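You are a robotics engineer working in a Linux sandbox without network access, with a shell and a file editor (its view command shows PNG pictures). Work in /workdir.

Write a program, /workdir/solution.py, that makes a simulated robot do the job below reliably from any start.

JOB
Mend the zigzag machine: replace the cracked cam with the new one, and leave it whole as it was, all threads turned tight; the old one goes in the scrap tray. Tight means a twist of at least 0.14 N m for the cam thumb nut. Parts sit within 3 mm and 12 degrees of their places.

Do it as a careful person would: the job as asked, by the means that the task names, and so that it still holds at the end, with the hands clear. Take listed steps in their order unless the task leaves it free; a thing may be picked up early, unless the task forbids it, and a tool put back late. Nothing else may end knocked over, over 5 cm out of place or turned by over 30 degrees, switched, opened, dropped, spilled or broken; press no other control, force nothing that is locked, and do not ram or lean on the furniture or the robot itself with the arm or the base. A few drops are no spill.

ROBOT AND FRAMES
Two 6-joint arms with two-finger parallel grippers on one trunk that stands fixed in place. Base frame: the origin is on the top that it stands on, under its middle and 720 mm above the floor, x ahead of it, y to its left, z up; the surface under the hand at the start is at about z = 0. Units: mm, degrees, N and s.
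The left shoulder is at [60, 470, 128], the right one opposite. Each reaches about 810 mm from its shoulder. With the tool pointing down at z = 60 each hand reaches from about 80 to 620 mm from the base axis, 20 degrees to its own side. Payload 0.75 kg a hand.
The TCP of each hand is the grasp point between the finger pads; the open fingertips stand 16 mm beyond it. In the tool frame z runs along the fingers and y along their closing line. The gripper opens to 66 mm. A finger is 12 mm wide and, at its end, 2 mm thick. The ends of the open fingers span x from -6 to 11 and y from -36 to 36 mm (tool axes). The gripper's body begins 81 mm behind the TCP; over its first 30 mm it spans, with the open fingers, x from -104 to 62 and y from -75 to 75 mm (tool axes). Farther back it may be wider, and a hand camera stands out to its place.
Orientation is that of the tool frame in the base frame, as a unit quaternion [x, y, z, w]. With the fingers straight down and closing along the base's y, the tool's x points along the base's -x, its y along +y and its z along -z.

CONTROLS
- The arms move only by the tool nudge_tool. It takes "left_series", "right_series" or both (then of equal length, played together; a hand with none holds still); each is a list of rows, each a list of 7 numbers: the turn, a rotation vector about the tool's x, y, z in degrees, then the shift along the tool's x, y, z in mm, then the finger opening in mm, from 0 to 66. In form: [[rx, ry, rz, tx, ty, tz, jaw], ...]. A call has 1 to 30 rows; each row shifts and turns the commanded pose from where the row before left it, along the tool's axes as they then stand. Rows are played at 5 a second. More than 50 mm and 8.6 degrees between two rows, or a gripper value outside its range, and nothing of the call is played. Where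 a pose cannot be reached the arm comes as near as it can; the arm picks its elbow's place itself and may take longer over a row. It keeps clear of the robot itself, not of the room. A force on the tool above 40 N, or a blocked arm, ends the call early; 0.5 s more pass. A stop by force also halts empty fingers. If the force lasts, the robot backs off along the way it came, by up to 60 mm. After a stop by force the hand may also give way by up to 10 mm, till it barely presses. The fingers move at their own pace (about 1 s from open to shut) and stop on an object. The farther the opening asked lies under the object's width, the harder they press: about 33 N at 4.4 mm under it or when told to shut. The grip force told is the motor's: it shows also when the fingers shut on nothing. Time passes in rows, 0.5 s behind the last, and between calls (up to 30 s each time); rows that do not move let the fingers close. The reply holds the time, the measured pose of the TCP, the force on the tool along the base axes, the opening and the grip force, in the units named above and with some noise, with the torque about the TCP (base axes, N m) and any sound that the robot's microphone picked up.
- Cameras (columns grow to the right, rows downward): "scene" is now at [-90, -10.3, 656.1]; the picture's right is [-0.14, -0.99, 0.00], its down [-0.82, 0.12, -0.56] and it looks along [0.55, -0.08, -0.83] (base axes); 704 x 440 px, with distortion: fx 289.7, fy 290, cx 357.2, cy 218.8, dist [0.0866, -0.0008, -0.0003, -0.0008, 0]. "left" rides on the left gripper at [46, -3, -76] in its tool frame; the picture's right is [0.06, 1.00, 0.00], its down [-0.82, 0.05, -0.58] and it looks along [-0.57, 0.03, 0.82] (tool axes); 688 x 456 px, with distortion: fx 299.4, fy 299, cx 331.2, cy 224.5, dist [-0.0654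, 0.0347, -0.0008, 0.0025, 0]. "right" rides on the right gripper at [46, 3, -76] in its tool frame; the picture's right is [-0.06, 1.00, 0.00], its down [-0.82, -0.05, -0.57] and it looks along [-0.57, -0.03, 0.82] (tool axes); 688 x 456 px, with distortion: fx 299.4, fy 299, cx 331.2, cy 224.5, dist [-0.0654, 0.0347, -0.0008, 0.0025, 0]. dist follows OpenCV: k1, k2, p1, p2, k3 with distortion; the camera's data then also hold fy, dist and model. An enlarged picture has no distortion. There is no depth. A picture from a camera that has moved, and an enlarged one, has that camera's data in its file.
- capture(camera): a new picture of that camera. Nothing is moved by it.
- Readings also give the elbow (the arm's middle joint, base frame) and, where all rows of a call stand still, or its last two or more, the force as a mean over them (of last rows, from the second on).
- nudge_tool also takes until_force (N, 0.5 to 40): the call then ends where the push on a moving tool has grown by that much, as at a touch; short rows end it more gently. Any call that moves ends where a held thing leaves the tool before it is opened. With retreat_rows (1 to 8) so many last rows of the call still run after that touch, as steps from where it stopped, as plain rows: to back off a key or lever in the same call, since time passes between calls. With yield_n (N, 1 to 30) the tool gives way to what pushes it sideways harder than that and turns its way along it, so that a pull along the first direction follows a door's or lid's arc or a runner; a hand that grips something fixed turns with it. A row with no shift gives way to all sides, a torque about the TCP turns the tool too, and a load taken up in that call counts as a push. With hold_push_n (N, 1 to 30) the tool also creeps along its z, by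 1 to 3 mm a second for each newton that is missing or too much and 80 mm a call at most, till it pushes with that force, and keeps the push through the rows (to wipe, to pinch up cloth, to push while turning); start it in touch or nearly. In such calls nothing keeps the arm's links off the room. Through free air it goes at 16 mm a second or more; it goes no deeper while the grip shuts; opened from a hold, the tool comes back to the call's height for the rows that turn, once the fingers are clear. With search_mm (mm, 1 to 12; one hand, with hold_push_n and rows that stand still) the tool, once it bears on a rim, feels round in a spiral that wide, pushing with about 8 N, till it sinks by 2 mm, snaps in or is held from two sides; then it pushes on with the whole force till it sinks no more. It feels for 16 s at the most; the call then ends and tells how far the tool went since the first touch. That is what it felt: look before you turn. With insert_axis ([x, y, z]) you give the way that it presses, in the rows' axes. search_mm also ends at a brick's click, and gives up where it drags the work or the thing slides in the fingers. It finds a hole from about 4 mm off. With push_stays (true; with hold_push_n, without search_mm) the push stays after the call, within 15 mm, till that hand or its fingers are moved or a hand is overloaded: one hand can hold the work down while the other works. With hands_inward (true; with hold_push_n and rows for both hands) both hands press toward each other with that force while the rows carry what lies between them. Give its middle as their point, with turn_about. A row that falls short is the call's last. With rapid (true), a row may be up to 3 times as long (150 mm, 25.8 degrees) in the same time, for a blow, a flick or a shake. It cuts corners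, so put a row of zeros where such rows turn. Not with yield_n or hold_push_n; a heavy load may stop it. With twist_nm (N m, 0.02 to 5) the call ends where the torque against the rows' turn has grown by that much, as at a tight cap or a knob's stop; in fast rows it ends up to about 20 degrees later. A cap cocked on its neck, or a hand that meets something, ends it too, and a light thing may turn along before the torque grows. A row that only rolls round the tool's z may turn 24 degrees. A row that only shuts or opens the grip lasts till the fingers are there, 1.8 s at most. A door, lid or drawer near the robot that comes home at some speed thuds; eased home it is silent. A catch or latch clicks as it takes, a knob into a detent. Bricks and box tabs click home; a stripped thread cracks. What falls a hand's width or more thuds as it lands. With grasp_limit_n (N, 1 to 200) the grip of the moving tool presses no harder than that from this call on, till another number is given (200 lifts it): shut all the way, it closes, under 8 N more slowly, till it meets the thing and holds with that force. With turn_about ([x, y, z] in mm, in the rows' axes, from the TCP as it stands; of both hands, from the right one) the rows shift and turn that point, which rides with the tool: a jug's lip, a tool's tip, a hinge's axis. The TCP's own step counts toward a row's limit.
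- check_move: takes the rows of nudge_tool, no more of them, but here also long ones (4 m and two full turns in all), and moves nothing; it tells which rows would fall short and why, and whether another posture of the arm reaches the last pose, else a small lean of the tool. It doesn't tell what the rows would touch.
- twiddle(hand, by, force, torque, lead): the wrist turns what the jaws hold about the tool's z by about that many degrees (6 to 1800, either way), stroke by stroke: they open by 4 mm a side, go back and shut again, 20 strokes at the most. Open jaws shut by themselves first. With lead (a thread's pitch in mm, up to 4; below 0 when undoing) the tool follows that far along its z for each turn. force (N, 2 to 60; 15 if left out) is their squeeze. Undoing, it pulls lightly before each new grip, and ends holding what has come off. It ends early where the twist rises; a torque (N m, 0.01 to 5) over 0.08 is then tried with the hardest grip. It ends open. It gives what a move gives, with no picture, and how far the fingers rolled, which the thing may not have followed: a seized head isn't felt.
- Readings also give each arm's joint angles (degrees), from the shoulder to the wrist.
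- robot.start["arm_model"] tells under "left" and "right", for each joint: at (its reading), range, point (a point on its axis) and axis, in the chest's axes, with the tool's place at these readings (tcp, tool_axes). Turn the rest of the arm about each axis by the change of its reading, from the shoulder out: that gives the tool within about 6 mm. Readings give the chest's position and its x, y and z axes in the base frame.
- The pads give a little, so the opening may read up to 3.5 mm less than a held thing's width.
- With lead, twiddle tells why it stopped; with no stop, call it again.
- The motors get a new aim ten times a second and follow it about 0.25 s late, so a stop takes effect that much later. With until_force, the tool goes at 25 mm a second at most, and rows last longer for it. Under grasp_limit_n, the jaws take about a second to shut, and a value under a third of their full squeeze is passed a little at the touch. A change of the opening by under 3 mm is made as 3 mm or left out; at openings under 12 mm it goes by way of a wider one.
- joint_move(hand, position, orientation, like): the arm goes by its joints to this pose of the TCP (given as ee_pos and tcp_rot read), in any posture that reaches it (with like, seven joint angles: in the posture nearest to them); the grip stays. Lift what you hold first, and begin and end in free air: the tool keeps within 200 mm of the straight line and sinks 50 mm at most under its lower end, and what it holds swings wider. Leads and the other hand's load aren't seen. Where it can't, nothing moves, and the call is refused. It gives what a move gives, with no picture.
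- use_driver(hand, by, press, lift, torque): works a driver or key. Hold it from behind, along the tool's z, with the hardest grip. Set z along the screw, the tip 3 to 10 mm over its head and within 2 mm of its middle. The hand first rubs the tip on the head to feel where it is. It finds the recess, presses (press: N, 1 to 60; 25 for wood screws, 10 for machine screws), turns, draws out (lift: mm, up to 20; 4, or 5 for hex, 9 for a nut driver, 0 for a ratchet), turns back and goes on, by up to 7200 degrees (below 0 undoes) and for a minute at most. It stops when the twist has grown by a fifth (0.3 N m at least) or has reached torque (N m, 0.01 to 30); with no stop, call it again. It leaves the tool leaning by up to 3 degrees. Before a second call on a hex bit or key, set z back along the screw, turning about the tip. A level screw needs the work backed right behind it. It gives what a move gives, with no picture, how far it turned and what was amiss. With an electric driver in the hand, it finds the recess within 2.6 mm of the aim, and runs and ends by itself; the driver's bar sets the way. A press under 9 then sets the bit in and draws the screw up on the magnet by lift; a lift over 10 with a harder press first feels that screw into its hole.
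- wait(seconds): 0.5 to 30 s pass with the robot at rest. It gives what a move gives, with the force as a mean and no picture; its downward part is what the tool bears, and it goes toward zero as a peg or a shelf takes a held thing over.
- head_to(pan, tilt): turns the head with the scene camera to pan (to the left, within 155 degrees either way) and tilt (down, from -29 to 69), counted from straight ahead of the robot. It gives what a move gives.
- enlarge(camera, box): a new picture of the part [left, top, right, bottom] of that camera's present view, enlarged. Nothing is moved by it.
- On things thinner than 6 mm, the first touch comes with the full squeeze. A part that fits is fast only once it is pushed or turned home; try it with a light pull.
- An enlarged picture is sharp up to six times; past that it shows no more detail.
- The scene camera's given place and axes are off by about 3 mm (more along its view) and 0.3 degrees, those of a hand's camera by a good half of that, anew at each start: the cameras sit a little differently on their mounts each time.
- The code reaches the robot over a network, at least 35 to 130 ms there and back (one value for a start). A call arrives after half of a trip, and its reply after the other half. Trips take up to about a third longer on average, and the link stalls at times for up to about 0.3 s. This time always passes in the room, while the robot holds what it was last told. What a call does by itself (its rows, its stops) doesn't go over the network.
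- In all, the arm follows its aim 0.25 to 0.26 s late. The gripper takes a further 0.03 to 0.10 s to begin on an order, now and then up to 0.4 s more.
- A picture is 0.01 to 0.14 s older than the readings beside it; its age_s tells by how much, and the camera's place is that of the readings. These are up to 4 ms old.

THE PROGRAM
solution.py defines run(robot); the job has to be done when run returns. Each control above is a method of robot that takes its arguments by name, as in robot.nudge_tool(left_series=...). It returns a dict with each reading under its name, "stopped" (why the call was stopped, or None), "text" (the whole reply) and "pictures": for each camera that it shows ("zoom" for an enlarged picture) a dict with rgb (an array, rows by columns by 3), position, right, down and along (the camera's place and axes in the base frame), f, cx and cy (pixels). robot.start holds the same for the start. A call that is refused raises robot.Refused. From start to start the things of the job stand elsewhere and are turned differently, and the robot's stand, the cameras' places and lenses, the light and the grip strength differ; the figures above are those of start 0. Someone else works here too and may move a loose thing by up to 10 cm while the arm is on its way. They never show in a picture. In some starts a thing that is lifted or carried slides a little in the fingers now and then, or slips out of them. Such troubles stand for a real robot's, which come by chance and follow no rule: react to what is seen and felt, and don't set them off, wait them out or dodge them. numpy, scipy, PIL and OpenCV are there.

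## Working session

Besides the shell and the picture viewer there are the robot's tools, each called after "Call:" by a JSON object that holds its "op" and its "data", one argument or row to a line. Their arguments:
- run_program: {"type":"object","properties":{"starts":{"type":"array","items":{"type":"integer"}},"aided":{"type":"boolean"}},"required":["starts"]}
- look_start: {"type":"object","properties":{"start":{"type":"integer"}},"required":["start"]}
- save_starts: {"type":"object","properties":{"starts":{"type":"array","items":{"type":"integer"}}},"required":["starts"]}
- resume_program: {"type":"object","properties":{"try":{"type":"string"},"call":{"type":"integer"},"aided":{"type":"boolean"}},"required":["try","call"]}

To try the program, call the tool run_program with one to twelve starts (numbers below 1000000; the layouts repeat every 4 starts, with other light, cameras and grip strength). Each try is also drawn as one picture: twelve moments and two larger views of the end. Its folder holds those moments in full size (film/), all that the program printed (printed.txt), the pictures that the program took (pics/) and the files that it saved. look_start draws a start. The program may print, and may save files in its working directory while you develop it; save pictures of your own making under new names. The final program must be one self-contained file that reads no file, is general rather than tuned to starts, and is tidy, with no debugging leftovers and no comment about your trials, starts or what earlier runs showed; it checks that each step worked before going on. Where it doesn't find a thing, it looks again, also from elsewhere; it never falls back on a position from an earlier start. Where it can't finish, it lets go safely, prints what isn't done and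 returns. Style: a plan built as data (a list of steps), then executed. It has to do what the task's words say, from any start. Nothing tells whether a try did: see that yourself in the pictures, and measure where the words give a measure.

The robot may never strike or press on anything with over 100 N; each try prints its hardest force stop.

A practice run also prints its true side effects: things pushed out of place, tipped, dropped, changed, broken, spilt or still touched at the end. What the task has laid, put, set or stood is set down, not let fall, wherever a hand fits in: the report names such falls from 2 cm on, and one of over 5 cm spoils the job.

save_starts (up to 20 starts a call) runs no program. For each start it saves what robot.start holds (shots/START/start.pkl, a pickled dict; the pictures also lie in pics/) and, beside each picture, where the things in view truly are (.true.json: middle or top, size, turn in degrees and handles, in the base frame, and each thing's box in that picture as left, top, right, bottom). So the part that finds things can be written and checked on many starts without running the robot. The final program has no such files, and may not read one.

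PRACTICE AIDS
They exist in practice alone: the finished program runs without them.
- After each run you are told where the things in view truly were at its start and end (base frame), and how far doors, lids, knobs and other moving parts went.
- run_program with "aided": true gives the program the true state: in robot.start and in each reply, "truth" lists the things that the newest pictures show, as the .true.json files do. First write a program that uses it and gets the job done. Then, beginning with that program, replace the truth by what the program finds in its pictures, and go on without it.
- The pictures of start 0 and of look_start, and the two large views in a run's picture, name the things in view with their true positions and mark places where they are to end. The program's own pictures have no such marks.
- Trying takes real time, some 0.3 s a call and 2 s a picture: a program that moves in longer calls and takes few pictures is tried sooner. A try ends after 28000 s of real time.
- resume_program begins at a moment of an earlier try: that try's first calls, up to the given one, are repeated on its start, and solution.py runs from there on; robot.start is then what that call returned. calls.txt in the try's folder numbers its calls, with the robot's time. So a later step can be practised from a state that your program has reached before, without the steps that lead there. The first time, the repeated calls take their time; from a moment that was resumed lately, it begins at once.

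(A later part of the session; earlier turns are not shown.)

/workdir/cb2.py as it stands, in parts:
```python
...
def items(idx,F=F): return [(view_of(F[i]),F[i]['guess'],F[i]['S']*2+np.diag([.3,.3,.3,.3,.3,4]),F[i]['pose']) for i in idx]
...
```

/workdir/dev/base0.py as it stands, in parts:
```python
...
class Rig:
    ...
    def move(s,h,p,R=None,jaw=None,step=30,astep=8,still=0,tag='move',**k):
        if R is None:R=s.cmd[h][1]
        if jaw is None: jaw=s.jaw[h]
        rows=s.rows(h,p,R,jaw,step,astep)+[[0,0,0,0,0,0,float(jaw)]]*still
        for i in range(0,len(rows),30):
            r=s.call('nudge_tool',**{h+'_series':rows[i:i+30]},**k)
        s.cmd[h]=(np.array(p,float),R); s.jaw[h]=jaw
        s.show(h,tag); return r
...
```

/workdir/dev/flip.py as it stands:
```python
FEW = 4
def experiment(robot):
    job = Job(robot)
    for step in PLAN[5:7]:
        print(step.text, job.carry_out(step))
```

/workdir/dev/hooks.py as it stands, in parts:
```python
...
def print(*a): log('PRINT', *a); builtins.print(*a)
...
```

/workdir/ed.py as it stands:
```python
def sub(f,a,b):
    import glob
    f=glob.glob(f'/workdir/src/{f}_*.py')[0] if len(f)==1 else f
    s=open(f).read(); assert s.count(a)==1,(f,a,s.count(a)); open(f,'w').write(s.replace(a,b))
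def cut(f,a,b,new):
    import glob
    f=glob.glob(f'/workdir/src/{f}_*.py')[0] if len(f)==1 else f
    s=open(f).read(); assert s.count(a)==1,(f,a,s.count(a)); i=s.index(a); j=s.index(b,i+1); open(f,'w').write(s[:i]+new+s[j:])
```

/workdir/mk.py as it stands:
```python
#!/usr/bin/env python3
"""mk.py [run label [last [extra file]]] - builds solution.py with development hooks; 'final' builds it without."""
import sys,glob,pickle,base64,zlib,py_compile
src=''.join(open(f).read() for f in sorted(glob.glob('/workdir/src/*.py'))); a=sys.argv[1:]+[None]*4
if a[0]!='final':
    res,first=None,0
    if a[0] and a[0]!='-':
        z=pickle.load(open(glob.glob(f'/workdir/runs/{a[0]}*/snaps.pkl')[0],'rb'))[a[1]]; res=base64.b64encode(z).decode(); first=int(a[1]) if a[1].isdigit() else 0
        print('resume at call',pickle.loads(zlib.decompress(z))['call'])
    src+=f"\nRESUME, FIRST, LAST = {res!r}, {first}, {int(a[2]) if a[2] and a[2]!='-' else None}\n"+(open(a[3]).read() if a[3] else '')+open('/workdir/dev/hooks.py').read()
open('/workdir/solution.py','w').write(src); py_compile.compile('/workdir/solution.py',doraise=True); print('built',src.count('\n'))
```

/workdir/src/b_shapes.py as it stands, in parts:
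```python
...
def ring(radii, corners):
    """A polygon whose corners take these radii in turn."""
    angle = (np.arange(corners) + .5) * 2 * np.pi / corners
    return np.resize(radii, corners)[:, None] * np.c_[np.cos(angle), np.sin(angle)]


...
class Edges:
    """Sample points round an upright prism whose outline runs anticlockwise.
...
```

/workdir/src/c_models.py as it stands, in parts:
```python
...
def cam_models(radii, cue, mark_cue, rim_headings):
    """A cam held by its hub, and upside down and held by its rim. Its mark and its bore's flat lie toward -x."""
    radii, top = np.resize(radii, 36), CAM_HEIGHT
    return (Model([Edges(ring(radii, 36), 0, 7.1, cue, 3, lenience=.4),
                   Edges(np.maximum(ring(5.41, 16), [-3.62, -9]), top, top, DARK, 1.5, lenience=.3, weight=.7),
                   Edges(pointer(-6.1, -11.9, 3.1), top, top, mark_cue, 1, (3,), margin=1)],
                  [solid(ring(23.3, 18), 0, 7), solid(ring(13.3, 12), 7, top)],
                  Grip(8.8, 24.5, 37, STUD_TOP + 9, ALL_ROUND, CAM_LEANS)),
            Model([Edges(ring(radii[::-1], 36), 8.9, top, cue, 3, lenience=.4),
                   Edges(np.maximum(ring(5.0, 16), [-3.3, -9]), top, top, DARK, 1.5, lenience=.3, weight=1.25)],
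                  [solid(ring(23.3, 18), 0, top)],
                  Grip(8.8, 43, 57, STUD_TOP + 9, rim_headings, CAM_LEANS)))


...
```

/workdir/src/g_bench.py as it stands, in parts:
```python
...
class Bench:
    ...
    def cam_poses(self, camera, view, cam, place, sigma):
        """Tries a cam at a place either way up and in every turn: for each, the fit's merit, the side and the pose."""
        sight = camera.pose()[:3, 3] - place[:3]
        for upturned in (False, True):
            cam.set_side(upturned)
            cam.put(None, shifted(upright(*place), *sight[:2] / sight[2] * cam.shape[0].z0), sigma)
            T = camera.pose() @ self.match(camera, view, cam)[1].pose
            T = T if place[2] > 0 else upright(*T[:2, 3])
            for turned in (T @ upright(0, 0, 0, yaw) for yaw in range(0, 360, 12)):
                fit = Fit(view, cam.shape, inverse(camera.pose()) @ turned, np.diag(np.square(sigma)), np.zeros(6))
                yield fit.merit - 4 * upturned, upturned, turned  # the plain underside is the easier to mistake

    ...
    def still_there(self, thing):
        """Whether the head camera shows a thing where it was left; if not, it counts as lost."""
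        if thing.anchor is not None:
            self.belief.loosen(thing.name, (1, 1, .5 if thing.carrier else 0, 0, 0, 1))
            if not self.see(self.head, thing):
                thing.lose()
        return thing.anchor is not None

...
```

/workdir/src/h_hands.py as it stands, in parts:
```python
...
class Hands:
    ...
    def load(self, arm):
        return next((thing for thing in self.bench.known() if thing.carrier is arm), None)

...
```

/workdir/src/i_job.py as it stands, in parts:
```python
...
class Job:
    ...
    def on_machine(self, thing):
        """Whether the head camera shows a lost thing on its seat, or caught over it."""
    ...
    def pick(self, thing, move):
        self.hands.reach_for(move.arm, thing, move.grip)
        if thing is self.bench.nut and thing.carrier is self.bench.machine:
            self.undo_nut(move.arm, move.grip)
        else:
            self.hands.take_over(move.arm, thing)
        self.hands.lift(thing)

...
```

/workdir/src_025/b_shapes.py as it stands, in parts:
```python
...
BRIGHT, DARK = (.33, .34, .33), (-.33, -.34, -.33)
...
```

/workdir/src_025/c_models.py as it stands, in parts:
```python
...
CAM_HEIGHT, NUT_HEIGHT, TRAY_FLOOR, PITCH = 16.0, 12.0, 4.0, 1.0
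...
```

```bash
cd /workdir && cat src/i_job.py dev/hooks.py
```

```text
# ---------------------------------------------------------------------------- the job

TIGHT = 0.14     # N m
STROKE = 270.0   # how far the wrist turns the nut with one grip
ATTEMPTS = 8
DITHER = [(0, 0), (0, 0), (0, 0), (.7, 0), (-.7, 0), (0, .7), (0, -.7), (1, 1), (-1, -1), (1, -1), (-1, 1)]


class Job:
    """The steps of the plan. Each begins by looking where its thing is, so that it can be tried again."""

    def __init__(self, robot):
        self.bench = Bench(robot)
        self.hands = Hands(self.bench)

    # ------------------------------------------------------------------------ where things are

    def seated(self, thing):
        """Whether a thing sits in its place; a cam on its shaft can only be high by a whole rim, so it has more room."""
        off = inverse(self.bench.machine.pose() @ SEATS[thing.name]) @ thing.pose()
        return (np.linalg.norm(off[:2, 3]) < 3 and abs(off[2, 3]) < (4.5 if thing.is_cam else 2.5)
                and tilt_of(off) < 5 and (abs(yaw_of(off)) < 10 or thing is self.bench.nut))

    def in_tray(self, thing):
        return (abs(transform(inverse(self.bench.tray.pose()), thing.pose()[:3, 3])) < (35, 45, 10)).all()

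    def on_machine(self, thing):
        """Whether the head camera shows a lost thing on its seat, or caught over it."""
        bench, seat = self.bench, SEATS[thing.name]
        for height in (seat[2, 3], {bench.cover: DECK_TOP, bench.nut: THREAD_START}.get(thing, SPINDLE_TOP)):
            thing.put(bench.machine, shifted(seat, z=height - seat[2, 3]), UNSURE)
            if bench.see(bench.head, thing, support=CONVINCING):
                return True
        thing.carrier, thing.anchor = None, None
        return False

    def find(self, thing):
        if not (self.bench.spot(thing) or self.bench.scan(thing) or self.hands.peer(thing)):
            raise Trouble(f"the {thing.name} is nowhere to be seen")

    def take_stock(self, thing):
        """With the hands out of the way, looks where this thing and the loose ones are, and where the table is bare."""
        bench = self.bench
        for arm in bench.arms:
            self.hands.rest(arm)
        if bench.cover.carrier is not bench.machine:
            bench.see(bench.head, bench.machine)
        for other in bench.known():
            if other.carrier is None and other not in (thing, bench.machine) and not bench.still_there(other):
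                bench.spot(other)
        if not bench.still_there(thing) and not self.on_machine(thing):
            self.find(thing)
        bench.table = TableMap(bench, bench.head.picture())

    # ------------------------------------------------------------------------ picking and mounting

    def pick(self, thing, move):
        self.hands.reach_for(move.arm, thing, move.grip)
        if thing is self.bench.nut and thing.carrier is self.bench.machine:
            self.undo_nut(move.arm, move.grip)
        else:
            self.hands.take_over(move.arm, thing)
        self.hands.lift(thing)

    def move_aside(self, thing, also_for=None):
        threaded = thing is self.bench.nut and thing.carrier is self.bench.machine
        move = self.hands.choose_aside(thing, (0,) if threaded else None, also_for)
        self.pick(thing, move)
        self.hands.leave(thing, move.target)

    def fetch(self, thing, targets, leans=None):
        """Picks a thing up in a grip that suits one of the targets, which is returned."""
        move = self.hands.choose(thing, self.hands.grips_on(thing, leans), targets)
        if not move:
            self.move_aside(thing, min(self.bench.arms, key=lambda arm: np.linalg.norm(arm.shoulder - targets[0][:3, 3])))
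            raise Trouble(f"the {thing.name} had to be moved to a handier place first")
        self.pick(thing, move)
        return move.target

    def turn_over(self, cam):
        """Turns an upturned cam the right way up, or first brings it to where the hand has room to lean for that."""
        try:
            move = self.hands.choose_aside(cam, (-36,), tipped=True)
        except Trouble:
            return self.move_aside(cam)
        self.pick(cam, move)
        self.hands.roll_over(cam, move.target)

    def line_up(self, thing, place, within):
        """Brings a held thing to a place given in the machine's axes, by eye."""
        bench, hands, arm = self.bench, self.hands, thing.carrier
        hands.check_hold(thing)
        if thing is bench.cover:
            bench.see(bench.head, thing)
        else:
            bench.see(arm.camera, bench.machine)
        goal = hands.holding(thing, bench.machine.pose() @ place)
        arm.glide(goal, step=5)
        arm.settle(goal, within)

    def mount(self, thing, place, rims):
        """Lowers a held thing onto a place in the machine's axes, past rims given as (x to keep, height)."""
        hands, machine, arm = self.hands, self.bench.machine, thing.carrier
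        within = (.6, 2, .5 if thing is self.bench.cover else 1.2)

        def at(x, y, z):
            return shifted(place, x, y, z - place[2, 3])

        clear = STUD_TOP + (27 if thing is self.bench.cover else 15)
        hands.travel(arm, arm.raised(hands.holding(thing, machine.pose() @ at(0, 0, clear)), 0))
        self.line_up(thing, at(0, 0, clear - 6), (2, 3, 1.5))
        self.line_up(thing, at(rims[0][0], 0, rims[0][1] + 8), (1.5, 3, 1.2))
        for x, rim in rims:
            for dx, dy in DITHER:
                self.line_up(thing, at(x + dx, dy, rim + 3.5), within)
                target, past = machine.pose() @ at(x + dx, dy, rim), max(place[2, 3] - rim + 2, -3)
                if hands.press(thing, target, 8) < past or hands.wiggle(thing, target, 7) < past:
                    break
            else:
                raise Trouble(f"the {thing.name} does not go on")
        for depth in (5, 10):
            hands.press(thing, machine.pose() @ place, depth)
            hands.check_hold(thing)
            if thing.pose()[2, 3] < (machine.pose() @ place)[2, 3] + (3.5 if thing.is_cam else 2):
                return
        raise Trouble(f"the {thing.name} does not go all the way down")

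    def confirm_seat(self, thing):
        bench = self.bench
        for arm in bench.arms:
            self.hands.rest(arm)
        if not (bench.still_there(thing) and self.seated(thing)):
            raise Trouble(f"the {thing.name} does not sit in its place")
        thing.put(bench.machine, SEATS[thing.name], ON_SPINDLE)

    # ------------------------------------------------------------------------ the nut

    def encircle_nut(self, arm, wrist):
        """Rolls the open hand to a wrist angle and brings its fingers round the nut anew."""
        nut = self.bench.nut
        arm.set_jaw(nut.grip.opening)
        arm.roll(wrist - arm.wrist())
        grip = grip_pose(nut.grip, yaw_of(arm.pose() @ DOWN), 0)
        arm.settle(upright(*nut.pose()[:3, 3] + (0, 0, 1.5)) @ grip, (1.5, 2.3, 2.5), 6)

    def stroke(self, arm, angle, **limits):
        """Takes a new grip, turns the nut by this angle (above zero does it up) and looks how high it then stands."""
        nut = self.bench.nut
        self.encircle_nut(arm, -angle / 2)
        self.hands.grasp(arm, nut)
        start = arm.wrist()
        stopped = arm.roll(angle, **limits)
        if not self.hands.grips(arm, nut):
            raise Trouble("the fingers slid off the nut")
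        nut.anchor = shifted(nut.anchor, z=PITCH * (start - arm.wrist()) / 360)
        self.bench.belief.loosen(nut.name, (0, 0, .5, 0, 0, 0))
        self.bench.see(arm.camera, nut)
        return stopped

    def comes_along(self, arm):
        """Whether the hand can rise under a light pull; if not, it goes back."""
        before = arm.pose()
        arm.glide(shifted(before, z=7), step=3)
        if arm.pose()[2, 3] > before[2, 3] + 3:
            return True
        arm.glide(before)
        return False

    def undo_nut(self, arm, grip):
        nut, stopped = self.bench.nut, None
        self.hands.grasp(arm, nut)
        for _ in range(20):
            in_hand = pose((inverse(arm.pose()) @ nut.pose())[:3, 3], inverse(grip)[:3, :3])
            if not stopped and nut.local()[2, 3] > THREAD_START - 2 and self.comes_along(arm):
                nut.put(arm, in_hand, IN_HAND)
                return self.hands.check_hold(nut)
            stopped = self.stroke(arm, -STROKE)
        raise Trouble("the nut does not come off")

    def start_thread(self, nut):
        """Sets the nut on its stud and turns it till it holds against a pull; gives the arm that did so."""
        machine = self.bench.machine
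        target = self.fetch(nut, [machine.pose() @ upright(0, 0, THREAD_START, yaw) for yaw in range(0, 360, 15)], (0,))
        arm, place = nut.carrier, inverse(machine.pose()) @ target
        self.mount(nut, place, [(0, STUD_TOP)])
        nut.put(machine, place, ON_SPINDLE)
        arm.roll(min(120, STROKE / 2 - arm.wrist()))
        in_hand = inverse(arm.pose()) @ nut.pose()
        if self.hands.grips(arm, nut) and self.comes_along(arm):
            nut.put(arm, in_hand, IN_HAND)
            raise Trouble("the nut did not catch its thread")
        return arm

    def tighten(self, arm):
        """Twists the nut till the pads creep, with new grips while the margin is slim; gives the highest net twist."""
        def creep(count):
            twists = []
            for _ in range(count):
                arm.roll(2)
                twists.append(arm.twist())
            return twists

        highest = 0.0
        for _ in range(3):
            self.encircle_nut(arm, -10)
            wrist_friction = np.mean(creep(8)[1:])
            self.encircle_nut(arm, arm.wrist())
            self.hands.grasp(arm, self.bench.nut)
            highest = max(highest, np.convolve(creep(10), np.ones(4) / 4, "valid").max() - wrist_friction)
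            if highest > TIGHT + .08:
                break
        return highest

    # ------------------------------------------------------------------------ steps

    def survey(self, cover):
        bench, machine = self.bench, self.bench.machine
        for arm in bench.arms:
            bench.calibrate_hand_camera(arm)
            arm.find_command()
        height = SEATS["cover"][2, 3]
        for y in (0, 250, -250):
            bench.head.turn_to(np.array([260, y, 100.]))
            if machine.anchor is not None or bench.search(bench.head, cover, (100, y - 250), (500, y + 250), height):
                break
        else:
            raise Trouble("the machine is nowhere to be seen")
        machine.put(None, cover.pose() @ inverse(SEATS["cover"]), (3, 3, .4, .1, .1, 1))
        cover.put(machine, SEATS["cover"], (.6, .6, .3, .1, .1, .2))
        for name in ("cracked cam", "scallop cam", "nut"):
            bench.things[name].put(machine, SEATS[name], ON_SPINDLE)
        bench.face_machine()
        bench.see(bench.head, cover)
        self.find(bench.things["new cam"])
        self.find(bench.tray)

    def take_off(self, thing):
        self.take_stock(thing)
        if on_deck(thing.pose()):
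            self.move_aside(thing)

    def scrap(self, cam):
        bench, hands, tray = self.bench, self.hands, self.bench.tray
        if tray.anchor is None:
            self.find(tray)
        self.take_stock(cam)
        if tray.anchor is None:
            raise Trouble("the tray is out of sight")
        if self.in_tray(cam):
            return
        target = self.fetch(cam, [tray.pose() @ upright(0, 0, TRAY_FLOOR, yaw) for yaw in range(0, 360, 20)])
        arm = cam.carrier
        hands.travel(arm, hands.holding(cam, shifted(target, z=110)))
        self.bench.belief.loosen(tray.name, (2, 2, 0, 0, 0, 2))
        if not bench.follow(arm.camera, tray, (8, 8, 0, 0, 0, 5)):
            raise Trouble("the tray is not where it was")
        target[:2, 3] = tray.top()[:2]
        arm.glide(hands.holding(cam, shifted(target, z=30)))
        hands.set_down(cam, target)
        hands.rest(arm)
        if not (bench.still_there(tray) and bench.still_there(cam) and self.in_tray(cam)):
            raise Trouble("the cracked cam does not show in the tray")

    def put_on(self, thing):
        machine, seat = self.bench.machine, SEATS[thing.name]
        self.take_stock(thing)
        if thing.upturned:
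            self.turn_over(thing)
            raise Trouble(f"the {thing.name} lay upside down")
        if not self.seated(thing):
            rims = [(0, DECK_TOP)] if thing is self.bench.cover else [(-.8, STUD_TOP), (0, SPINDLE_TOP)]
            self.fetch(thing, [machine.pose() @ shifted(seat, z=rims[0][1] - seat[2, 3])])
            self.mount(thing, seat, rims)
            self.hands.let_go(thing, machine, UNSURE)
        self.confirm_seat(thing)

    def screw_on(self, nut):
        hands = self.hands
        self.take_stock(nut)
        if nut.carrier is self.bench.machine and nut.local()[2, 3] < THREAD_START - 3:
            _, arm, grip, _ = hands.choose_aside(nut, (0,))
            hands.reach_for(arm, nut, grip)
        else:
            arm = self.start_thread(nut)
        for _ in range(18):
            left = (nut.local()[2, 3] - SEATS["nut"][2, 3]) * 360 / PITCH
            if left > 270:
                self.stroke(arm, min(left - 170, STROKE), twist_nm=.12)
            elif self.stroke(arm, 140, pace=5, twist_nm=.08) or left < -150:
                twist = self.tighten(arm)
                if twist > TIGHT + .04:
                    break
        else:
            raise Trouble("the nut does not get tight")
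        print(f"the nut holds a twist of {twist:.2f} N m")
        arm.set_jaw(nut.grip.opening)
        self.confirm_seat(nut)

    # ------------------------------------------------------------------------ when a step fails

    def free_hand(self, arm):
        """Leaves what the hand holds in a safe place and draws the hand back."""
        hands, load = self.hands, self.hands.load(arm)
        if load and arm.opening() < 5:
            load.lose()
        elif load:
            try:
                hands.lift(load)
            except Trouble:
                hands.let_go(load, self.bench.machine if on_deck(load.pose()) else None, UNSURE)
            else:
                hands.leave(load, hands.choose_aside(load).target)
        elif arm.jaw == 0 and arm.opening() > 5:
            arm.set_jaw(min(66, arm.opening() + 14))
        hands.rest(arm)

    def free_hands(self):
        for arm in self.bench.arms:
            for _ in range(3):
                try:
                    self.free_hand(arm)
                    break
                except TROUBLES as trouble:
                    print(f"while freeing the {arm.side} hand: {trouble}")

    def carry_out(self, step):
        for _ in range(ATTEMPTS):
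            try:
                step.action(self, self.bench.things[step.thing])
                return True
            except TROUBLES as trouble:
                print(f"{step.text}: {trouble}")
                self.free_hands()
        return False


Step = namedtuple("Step", "action thing text")
PLAN = [
    Step(Job.survey, "cover", "find the machine, the new cam and the tray"),
    Step(Job.take_off, "cover", "take the cover off"),
    Step(Job.take_off, "nut", "undo the thumb nut"),
    Step(Job.take_off, "scallop cam", "take the scallop cam off"),
    Step(Job.scrap, "cracked cam", "lay the cracked cam in the scrap tray"),
    Step(Job.put_on, "new cam", "fit the new cam"),
    Step(Job.put_on, "scallop cam", "put the scallop cam back"),
    Step(Job.screw_on, "nut", "screw the thumb nut on tight"),
    Step(Job.put_on, "cover", "put the cover back"),
    Step(Job.scrap, "cracked cam", "see that the cracked cam still lies in the tray"),
]


def run(robot):
    job = Job(robot)
    for number, step in enumerate(PLAN):
        if not job.carry_out(step):
            print("Not done: " + "; ".join(rest.text for rest in PLAN[number:]) + ".")
            return
    print("Done: the new cam is in, the machine is whole and the cracked cam lies in the tray.")

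# ======================= development hooks (not part of the final program)
import builtins, pickle, time, base64, zlib
np.set_printoptions(precision=2, suppress=True, linewidth=220)
_log = open('log.txt', 'w'); _fits = []; _calls = []; _state = {}; _snaps = {}
def log(*a): builtins.print(f"[{len(_calls):3d}]", *a, file=_log, flush=True)
def print(*a): log('PRINT', *a); builtins.print(*a)
def v6(T): return np.r_[T[:3, 3], yaw_of(T), tilt_of(T)]
_call = Link.call
def call(self, control, **k):
    try: r = _call(self, control, **k)
    except Trouble as e: log('REFUSED', e); raise
    _calls.append((control, k, {a: b for a, b in r.items() if a != 'pictures'}))
    if 'truth' in r: _state['truth'] = {t['name']: t for t in r['truth'] if 'centre' in t}
    if r.get('stopped'): log('STOPPED', control, r['stopped'])
    odd = [l for l in r['text'].split('\n') if not l.startswith(('left_', 'right_', 'chest', 'head pan', 'clock', 'left joints allow', 'right joints allow', 'stops so far'))]
    if odd and control != 'enlarge' and odd != ['every row is in reach']: log('NOTE', control, {a: b for a, b in k.items() if 'series' not in a}, '|', ' ; '.join(odd))
    return r
Link.call = call
_NAMES = {'cover': 'top cover', 'nut': 'cam thumb nut', 'tray': 'scrap tray'}; ATTEMPTS = globals().get('FEW', ATTEMPTS)
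def truth(name):
    t = _state.get('truth', {}).get(_NAMES.get(name, name))
    return f"TRUE {t['centre']} yaw {t['yaw'] + 90} tilt {t['tilt']} z {t['foot_top_z']}" if t else ''
_picture = Camera.picture
def picture(self, *a, **k):
    v = _picture(self, *a, **k); v.number = sum(c[0] == 'enlarge' for c in _calls) - 1; return v
Camera.picture = picture
_match = Bench.match
def match(self, camera, view, thing):
    t = time.process_time(); measure, fit = _match(self, camera, view, thing); guess = measure(); S = self.belief.spread(measure)[1]
    _fits.append(dict(call=len(_calls), zoom=view.number, camera=camera.name, thing=thing.name, guess=guess, S=S, pose=fit.pose, good=fit.good, support=fit.support, hidden=np.packbits(view.hidden), held=isinstance(thing.carrier, Arm), on=getattr(thing.carrier, 'name', None), world=camera.pose()))
    _state['fit'] = f"  see#{len(_fits) - 1} {thing.name} by {camera.name}: {'ok ' if fit.good else 'BAD'} sup {fit.support:.2f} n {fit.count} step {fit.step.round(1)} m2 {fit.step @ np.linalg.solve(S, fit.step):.1f}"
    return measure, fit
Bench.match = match
_see = Bench.see
def see(self, camera, thing, *a, **k):
    r = _see(self, camera, thing, *a, **k); T = thing.pose()
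    log(_state['fit'], f"-> {T[:3, 3].round(1)} yaw {yaw_of(T):.1f} tilt {tilt_of(T):.1f}" if r else '', truth(thing.name))
    return r
Bench.see = see
def _wrap(name):
    old = getattr(Arm, name)
    def new(self, *path, **k):
        r = old(self, *path, **k); R = self.link.readings; T = self.pose() @ TIPS; s = self.side
        extra = f"miss {(T[:3, 3] - (path[-1] @ TIPS)[:3, 3]).round(1)} {to_vector(T @ inverse(path[-1] @ TIPS))[3:].round(1)}" if np.ndim(path[-1]) == 2 else f"{np.round(path)} {k} -> {r} T {R[s + '_torque']}"
        log(f"  {s[0]} {name} t={R['clock']:.0f} tips {T[:3, 3].round(1)} {extra} q {np.round(self.joints).astype(int)} F {R[s + '_contact_force']} jaw {self.opening()}/{R[s + '_grasp_force']}")
        return r
    setattr(Arm, name, new)
for _n in ('glide', 'trim', 'roll', 'set_jaw'): _wrap(_n)
_tm = TableMap.__init__
def _tminit(self, *a):
    _tm(self, *a); n = _state['maps'] = _state.get('maps', 0) + 1
    cv2.imwrite(f'map{n:02d}.png', np.dstack([self.bare * 200, self.heights([], 0) * .9, self.unknown * 255]).astype('u1')[::-1, ::-1].repeat(4, 0).repeat(4, 1))
TableMap.__init__ = _tminit
_choose = Hands.choose
def choose(self, thing, *a, **k):
    t = time.process_time(); r = _choose(self, thing, *a, **k)
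    log('choose', thing.name, r and (round(r.effort, 1), r.arm.side, 'az', round(yaw_of(thing.pose() @ r.grip @ DOWN)), 'lean', round(tilt_of(r.grip @ DOWN)), v6(r.target)), f'cpu {time.process_time() - t:.1f}'); return r
Hands.choose = choose
_press = Hands.press
def press(self, thing, target, depth):
    r = _press(self, thing, target, depth); log('PRESS', thing.name, 'to', target[2, 3].round(1), 'depth', depth, '->', round(r, 1), truth(thing.name)); return r
Hands.press = press
_blue = blueness
def blueness(view, pixels):
    r = _blue(view, pixels)
    if r.size < 100: log('SHADE', np.median(r).round(2))
    return r
_wiggle = Hands.wiggle
def wiggle(self, thing, target, depth):
    r = _wiggle(self, thing, target, depth); log('WIGGLE', thing.name, 'to', target[2, 3].round(1), 'depth', depth, '->', round(r, 1), truth(thing.name)); return r
Hands.wiggle = wiggle
_plays = []; _play = Arm.play
def play(self, aims):
    import sys
    before, droop = self.joints, self.droop; _play(self, aims)
    _plays.append(dict(call=len(_calls), side=self.side, aims=np.array(aims), before=before, after=self.joints, droop=droop, jaw=self.jaw, stack=[sys._getframe(k).f_code.co_name for k in range(1, 5)], F=self.link.readings[self.side + '_contact_force']))
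Arm.play = play
def _lean(start):
    s = {k: v for k, v in start.items() if k != 'pictures'}
    s['pictures'] = {k: {**p, 'rgb': np.zeros_like(p['rgb'])} for k, p in start['pictures'].items()}; return s
def snap(job, label):
    b = job.bench; who = lambda c: None if c is None else getattr(c, 'side', None) or c.name
    _snaps[label] = zlib.compress(pickle.dumps(dict(call=len(_calls) + _state.get('base', 0), start=_state['start'], readings={k: v for k, v in b.link.readings.items() if k != 'pictures'}, belief=dict(b.belief.__dict__), given=b.head.given,
        arms=[{k: getattr(a, k) for k in ('joints', 'command', 'droop', 'jaw')} for a in b.arms],
        things={n: {**{k: v for k, v in t.__dict__.items() if k not in ('belief', 'shape', 'body', 'grip')}, 'carrier': who(t.carrier)} for n, t in b.things.items()},
        job={k: v for k, v in job.__dict__.items() if k not in ('bench', 'hands')})))
    log('=== SNAP', label, 'call', len(_calls) + _state.get('base', 0))
_jobinit = Job.__init__
def _init(self, robot):
    if RESUME is None:
        _state['start'] = _lean(robot.start); return _jobinit(self, robot)
    s = pickle.loads(zlib.decompress(base64.b64decode(RESUME))); _state['start'] = s['start']; _state['base'] = s['call']
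    class Stand:
        start = s['start']
        def __getattr__(_, k): return getattr(robot, k)
    _jobinit(self, Stand()); b = self.bench; b.link.readings.update(s['readings']); b.belief.__dict__.update(s['belief']); b.head.given = s['given']; self.__dict__.update(s['job'])
    log('resumed: clock', s['readings']['clock'], robot.start.get('clock'), s['readings']['left_ee_pos'], robot.start.get('left_ee_pos'))
    for a, d in zip(b.arms, s['arms']): a.__dict__.update(d)
    who = {None: None, **b.things, **{a.side: a for a in b.arms}}
    for n, d in s['things'].items(): b.things[n].__dict__.update({**d, 'carrier': who[d['carrier']]}); b.things[n].set_side(d.get('upturned', False))
Job.__init__ = _init
def _step(i, f, text):
    def g(job, *a):
        if str(i) not in _snaps: snap(job, str(i))
        log('=== STEP', i, text, 't', job.bench.link.readings['clock'], 'cpu', round(time.process_time())); return f(job, *a)
    return g
PLAN[:] = [Step(_step(i, p[0], p[-1]), *p[1:]) for i, p in enumerate(PLAN)][FIRST:LAST]
_run = run
def run(robot):
    import traceback
    try: (experiment if 'experiment' in globals() else _run)(robot)
    except Exception: log(traceback.format_exc()); builtins.print(traceback.format_exc()[-600:])
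    finally:
        pickle.dump(_fits, open('fits.pkl', 'wb')); pickle.dump(_calls, open('calls.pkl', 'wb')); pickle.dump(_snaps, open('snaps.pkl', 'wb')); pickle.dump(_plays, open('plays.pkl', 'wb')); log('cpu', time.process_time())
```

```bash
cd /workdir && ls runs | tail -30 && python3 - <<'E'
import sys; sys.path.insert(0,'/workdir')
from ed import *
sub('c', "Edges(np.maximum(ring(5.0, 16), [-3.3, -9]), top, top, DARK, 1.5, lenience=.3, weight=1.25)", "Edges(bore, top, top, DARK, 1.5, lenience=.3, weight=1.25)")
sub('c', "Edges(np.maximum(ring(5.41, 16), [-3.62, -9]), top, top, DARK, 1.5, lenience=.3, weight=.7)", "Edges(bore, top, top, DARK, 1.5, lenience=.3, weight=.7)")
sub('c', "radii, top = np.resize(radii, 36), CAM_HEIGHT", "radii, top, bore = np.resize(radii, 36), CAM_HEIGHT, np.maximum(ring(5.41, 16), [-3.62, -9])")
E
cat off.py | head -30; mkdir -p /tmp/ex; rm -f /tmp/ex/*; time python3 ex.py 'runs/047_*'
```

```text
043_start137
043_start138
044_start131
045_start139
045_start140
045_start141
045_start142
045_start143
045_start144
045_start145
045_start146
045_start147
045_start148
045_start149
045_start150
046_start140
047_start0
047_start1
047_start10
047_start11
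047_start12
047_start2
047_start3
047_start4
047_start5
047_start6
047_start8
047_start9
048_start6
049_start6
"""offline job from a snapshot"""
import os; os.environ['OMP_NUM_THREADS']='1'; os.environ['OPENBLAS_NUM_THREADS']='1'
from tl import *
import zlib,sys
exec(''.join(open(f).read() for f in sorted(glob.glob('/workdir/src/*.py'))))
def restore(run,label):
    s=pickle.loads(zlib.decompress(pickle.load(open(f'/workdir/runs/{run}/snaps.pkl','rb'))[label]))
    class R: start=s['start']
    job=Job(R); b=job.bench; b.link.readings.update(s['readings']); b.belief.__dict__.update(s['belief']); b.head.given=s['given']
    for a,d in zip(b.arms,s['arms']): a.__dict__.update(d)
    who={None:None,**b.things,**{a.side:a for a in b.arms}}
    for n,d in s['things'].items(): b.things[n].__dict__.update({**d,'carrier':who[d['carrier']]})
    C=pickle.load(open(f'/workdir/runs/{run}/calls.pkl','rb')); Z=sorted(glob.glob(f'/workdir/runs/{run}/pics/*zoom.png')); E=[(i,c[1]) for i,c in enumerate(C) if c[0]=='enlarge']
    k=next(n for n,(i,a) in enumerate(E) if i>=s['call'] and a['camera']=='scene' and a['box'][2]-a['box'][0]>700)
    view=View(load(Z[k])); b.table=TableMap(b,view); return job,view
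047_start10 scallop cam [471. 227.   8.] tilt 0 yaw 40.0: True False err [-0.4  3.   0. ] tilt 0 yaw 40 sup 1.00 merits [[56, 43], 0.46]
047_start10 cracked cam [ 152. -282.   12.] tilt 180 yaw 213.0: True True err [2.8 1.3 3.2] tilt 1 yaw 34 sup 0.93 merits [[30, 48], -0.34]
047_start10 new cam [272. 424.   8.] tilt 180 yaw 263.0: True True err [-2.7  1.   0.1] tilt 0 yaw 84 sup 0.98 merits [[26, 51], -0.02]
047_start12 scallop cam [566. 260.   8.] tilt 180 yaw 270.0: True True err [ 3.4 -3.7  0. ] tilt 0 yaw 89 sup 1.00 merits [[38, 52], 0.41]
047_start12 cracked cam [185. -37. 205.] tilt 0 yaw -8.0: True False err [ 0.7 -3.3  2.3] tilt 0 yaw -8 sup 0.96 merits [[54, 25], -0.35]
047_start12 new cam [185. 292.   8.] tilt 0 yaw 17.0: True False err [ 2.8 -3.8  0.1] tilt 0 yaw 17 sup 0.98 merits [[55, 28], -0.05]
047_start3 scallop cam [589. 223.   8.] tilt 180 yaw 242.0: True True err [ 1.  -3.5  0.1] tilt 0 yaw 62 sup 1.00 merits [[35, 52], 0.42]
047_start3 cracked cam [  96. -182.    8.] tilt 0 yaw 220.0: True False err [-0.  -3.2  0.1] tilt 0 yaw -141 sup 0.95 merits [[53, 23], -0.34]
047_start3 new cam [168. 279.   8.] tilt 0 yaw 19.0: True False err [-0.5 -3.6  0.1] tilt 0 yaw 19 sup 0.88 merits [[49, 33], -0.04]
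047_start5 scallop cam [357. 167.   8.] tilt 0 yaw 191.0: False  sup 0.00 merits []
047_start5 cracked cam [ 121. -241.   12.] tilt 180 yaw 250.0: True True err [ 5.  -2.5  4.5] tilt 0 yaw 70 sup 0.86 merits [[28, 44], -0.32]
047_start5 new cam [170. 268.   8.] tilt 180 yaw 159.0: True True err [ 2.6 -3.5  0.1] tilt 0 yaw -20 sup 0.96 merits [[25, 49], -0.0]
047_start6 scallop cam [515.  83.   8.] tilt 180 yaw 147.0: True True err [3.5 4.5 0. ] tilt 0 yaw -33 sup 1.00 merits [[36, 52], 0.4]
047_start6 cracked cam [ 159. -283.   12.] tilt 0 yaw -4.0: True False err [4.2 1.6 3.3] tilt 0 yaw -4 sup 0.93 merits [[52, 25], -0.37]
047_start6 new cam [156. 367.   8.] tilt 180 yaw 183.0: True True err [-0.6  1.2  0.1] tilt 0 yaw 4 sup 0.98 merits [[30, 51], -0.02]
047_start8 new cam [167. 319.   8.] tilt 0 yaw 33.0: True False err [ 2. -1.  0.] tilt 0 yaw 33 sup 0.89 merits [[50, 28], -0.01]
real	0m17.290s
user	0m32.850s
sys	0m0.327s
```

```bash
cd /workdir && python3 - <<'E'
import sys; sys.path.insert(0,'/workdir')
from ed import *
sub('g', "yield fit.merit - 4 * upturned, upturned, turned  # the plain underside is the easier to mistake", "yield fit.merit, upturned, turned")
sub('i', """    def pick(self, thing, move):
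        self.hands.reach_for""", """    def pick(self, thing, move):
        if thing.carrier is move.arm:
            return
        self.hands.reach_for""")
sub('i', "        if not bench.still_there(thing) and not self.on_machine(thing):", "        if not (thing.carrier in bench.arms or bench.still_there(thing) or self.on_machine(thing)):")
sub('h', """        for arm in self.bench.arms:
            for x, y in ((380""", """        for arm in (arm for arm in self.bench.arms if not self.load(arm)):
            for x, y in ((380""")
E
./mk.py
```

```text
built 1796
```

Call:
{"op": "run_program", "data": {
  "starts": [140,131],
  "aided": true
}}

```text
start 140: the program ran to its end; ended at 714 s after 547 calls; force stops 0; side effects: none; picture: runs/051_start140/film.png
truly, at the start (base frame, mm): new cam middle [165.0, 320.0, 8.0], turned -65.0 degrees; top cover middle [195.0, 57.0, 230.0], turned -90.0 degrees; scrap tray top [145.0, -260.0, 4.0], turned -90.0 degrees; leaflet middle [411.0, -307.0, 133.0], turned -86.0 degrees; fabric bolt middle [360.0, -800.0, 203.0], turned -91.0 degrees; scrap tray middle [145.0, -260.0, 13.0], turned -90.0 degrees
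truly, at the end (base frame, mm): top cover middle [195.0, 58.0, 230.0], turned -90.0 degrees; cracked cam middle [149.0, -258.0, 12.0], turned -112.0 degrees; scrap tray top [145.0, -260.0, 4.0], turned -90.0 degrees; leaflet middle [411.0, -307.0, 133.0], turned -86.0 degrees; fabric bolt middle [360.0, -800.0, 203.0], turned -91.0 degrees; scrap tray middle [145.0, -260.0, 13.0], turned -90.0 degrees
the nut holds a twist of 0.28 N m
Done: the new cam is in, the machine is whole and the cracked cam lies in the tray.

start 131: the program ran to its end; ended at 767 s after 587 calls; force stops 0; side effects: none; picture: runs/051_start131/film.png
truly, at the start (base frame, mm): new cam middle [165.0, 320.0, 8.0], turned -65.0 degrees; top cover middle [195.0, 57.0, 230.0], turned -90.0 degrees; scrap tray top [145.0, -260.0, 4.0], turned -90.0 degrees; leaflet middle [427.0, -336.0, 133.0], turned -93.0 degrees; fabric bolt middle [360.0, -800.0, 203.0], turned -91.0 degrees; scrap tray middle [145.0, -260.0, 13.0], turned -90.0 degrees
truly, at the end (base frame, mm): top cover middle [195.0, 58.0, 230.0], turned -90.0 degrees; cracked cam middle [148.0, -259.0, 12.0], turned -111.0 degrees; scrap tray top [145.0, -260.0, 4.0], turned -90.0 degrees; leaflet middle [427.0, -336.0, 133.0], turned -93.0 degrees; fabric bolt middle [360.0, -800.0, 203.0], turned -91.0 degrees; scrap tray middle [145.0, -260.0, 13.0], turned -90.0 degrees
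the nut holds a twist of 0.23 N m
Done: the new cam is in, the machine is whole and the cracked cam lies in the tray.
```

```bash
cd /workdir && ls runs | tail -4 && for k in 3 5 10 12; do python3 - <<E
import pickle,zlib
s=pickle.load(open('runs/047_start$k/snaps.pkl','rb'))
print($k,{l:pickle.loads(zlib.decompress(z))['call'] for l,z in s.items()})
E
done; ./mk.py 047_start10 "dnew cam" - dev/flip.py
```

```text
048_start6
049_start6
051_start131
051_start140
3 {'0': 0, '1': 15, '2': 42, 'dnut': 168, '3': 170, 'dscallop cam': 200, '4': 202, 'dcracked cam': 229, '5': 231, 'dnew cam': 260}
5 {'0': 0, '1': 15, '2': 40, 'dnut': 125, '3': 138, 'dscallop cam': 165, '4': 167, 'dcracked cam': 193, '5': 195, 'dnew cam': 219}
10 {'0': 0, '1': 15, '2': 41, 'dnut': 139, '3': 141, 'dscallop cam': 169, '4': 171, 'dcracked cam': 199, '5': 201, 'dnew cam': 237}
12 {'0': 0, '1': 15, '2': 44, 'dnut': 138, '3': 140, 'dscallop cam': 287, '4': 289, 'dcracked cam': 318, '5': 320, 'dnew cam': 349}
resume at call 237
built 1801
```

Call:
{"op": "resume_program", "data": {
  "try": "047_start10",
  "call": 237,
  "aided": true
}}

```text
start 10: the program ran to its end; ended at 540 s after 152 calls; force stops 0; side effects: zz cracked was dropped, not set down; picture: runs/052_start10/film.png
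truly, at the start (base frame, mm): new cam middle [165.0, 320.0, 8.0], turned -65.0 degrees; top cover middle [195.0, 57.0, 230.0], turned -90.0 degrees; scrap tray top [145.0, -260.0, 4.0], turned -90.0 degrees; leaflet middle [464.0, -315.0, 133.0], turned -74.0 degrees; fabric bolt middle [360.0, -800.0, 203.0], turned -91.0 degrees; scrap tray middle [145.0, -260.0, 13.0], turned -90.0 degrees
truly, at the end (base frame, mm): new cam middle [195.0, 5.0, 209.0], turned -92.0 degrees; scallop cam middle [195.0, 5.0, 225.0], turned -90.0 degrees; top cover middle [512.0, 442.0, 40.0], turned -60.0 degrees; cam thumb nut middle [635.0, -8.0, 11.0], turned -109.0 degrees; cracked cam middle [152.0, -282.0, 12.0], turned 123.0 degrees; scrap tray top [145.0, -262.0, 4.0], turned -90.0 degrees; leaflet middle [464.0, -315.0, 133.0], turned -74.0 degrees; fabric bolt middle [360.0, -800.0, 203.0], turned -91.0 degrees; scrap tray middle [145.0, -262.0, 13.0], turned -90.0 degrees
fit the new cam: the new cam lay upside down
fit the new cam True
put the scallop cam back True
```

```bash
cd /workdir && grep -E "STEP|choose|SHADE|PRINT|STOPPED|REFUSED" runs/052_start10/log.txt | cut -c1-200 | head -40; ./mk.py 047_start12 "dnew cam" - dev/flip.py
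```

```text
[  0] === STEP 5 fit the new cam t 320.7 cpu 1
[  8] SHADE -0.03
[  9] choose new cam None cpu 0.2
[  9] choose new cam None cpu 0.1
[  9] choose new cam None cpu 0.3
[  9] choose new cam None cpu 0.2
[  9] choose new cam None cpu 0.1
[  9] choose new cam None cpu 0.3
[  9] choose new cam None cpu 0.2
[  9] choose new cam None cpu 0.1
[  9] choose new cam None cpu 0.1
[  9] choose new cam None cpu 0.2
[  9] choose new cam None cpu 0.2
[  9] choose new cam None cpu 0.1
[  9] choose new cam None cpu 0.2
[  9] choose new cam None cpu 0.0
[ 11] choose new cam (np.float64(12.9), 'left', 'az', -36, 'lean', 36, array([494.17, 147.69,  22.  ,  40.  ,  90.  ])) cpu 0.5
[ 11] choose new cam None cpu 0.0
[ 11] choose new cam None cpu 0.0
[ 11] choose new cam None cpu 0.0
[ 11] choose new cam None cpu 0.0
[ 11] choose new cam None cpu 0.0
[ 11] choose new cam None cpu 0.0
[ 11] choose new cam None cpu 0.0
[ 11] choose new cam None cpu 0.0
[ 11] choose new cam None cpu 0.0
[ 11] choose new cam None cpu 0.0
[ 11] choose new cam None cpu 0.0
[ 11] choose new cam None cpu 0.0
[ 11] choose new cam None cpu 0.0
[ 11] choose new cam None cpu 0.0
[ 11] choose new cam None cpu 0.0
[ 11] choose new cam None cpu 0.0
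[ 34] PRINT fit the new cam: the new cam lay upside down
[ 37] === STEP 5 fit the new cam t 385.5 cpu 13
[ 44] SHADE -0.03
[ 51] choose new cam (np.float64(5.1), 'left', 'az', -63, 'lean', 12, array([195.59,   5.72, 242.96,   0.46,   0.08])) cpu 0.1
[101] PRINT fit the new cam True
[101] === STEP 6 put the scallop cam back t 469.2 cpu 24
[109] SHADE 0.45
resume at call 349
built 1801
```

Call:
{"op": "resume_program", "data": {
  "try": "047_start12",
  "call": 349,
  "aided": true
}}

```text
start 12: the program ran to its end; ended at 560 s after 166 calls; force stops 0; side effects: zz cracked was dropped, not set down; picture: runs/053_start12/film.png
truly, at the start (base frame, mm): new cam middle [165.0, 320.0, 8.0], turned -65.0 degrees; top cover middle [195.0, 57.0, 230.0], turned -90.0 degrees; scrap tray top [145.0, -260.0, 4.0], turned -90.0 degrees; leaflet middle [411.0, -307.0, 133.0], turned -86.0 degrees; fabric bolt middle [360.0, -800.0, 203.0], turned -91.0 degrees; scrap tray middle [145.0, -260.0, 13.0], turned -90.0 degrees
truly, at the end (base frame, mm): new cam middle [195.0, 5.0, 211.0], turned -90.0 degrees; scallop cam middle [287.0, 370.0, 8.0], turned -93.0 degrees; top cover middle [508.0, 432.0, 40.0], turned -60.0 degrees; cam thumb nut middle [170.0, 35.0, 208.0], turned -101.0 degrees; cracked cam middle [185.0, -37.0, 205.0], turned -98.0 degrees; scrap tray top [145.0, -260.0, 4.0], turned -90.0 degrees; leaflet middle [411.0, -307.0, 133.0], turned -86.0 degrees; fabric bolt middle [360.0, -800.0, 203.0], turned -91.0 degrees; scrap tray middle [145.0, -260.0, 13.0], turned -90.0 degrees
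fit the new cam True
put the scallop cam back: the scallop cam lay upside down
put the scallop cam back: the scallop cam is not where it was
put the scallop cam back: the scallop cam lay upside down
put the scallop cam back: the scallop cam lay upside down
put the scallop cam back False
```

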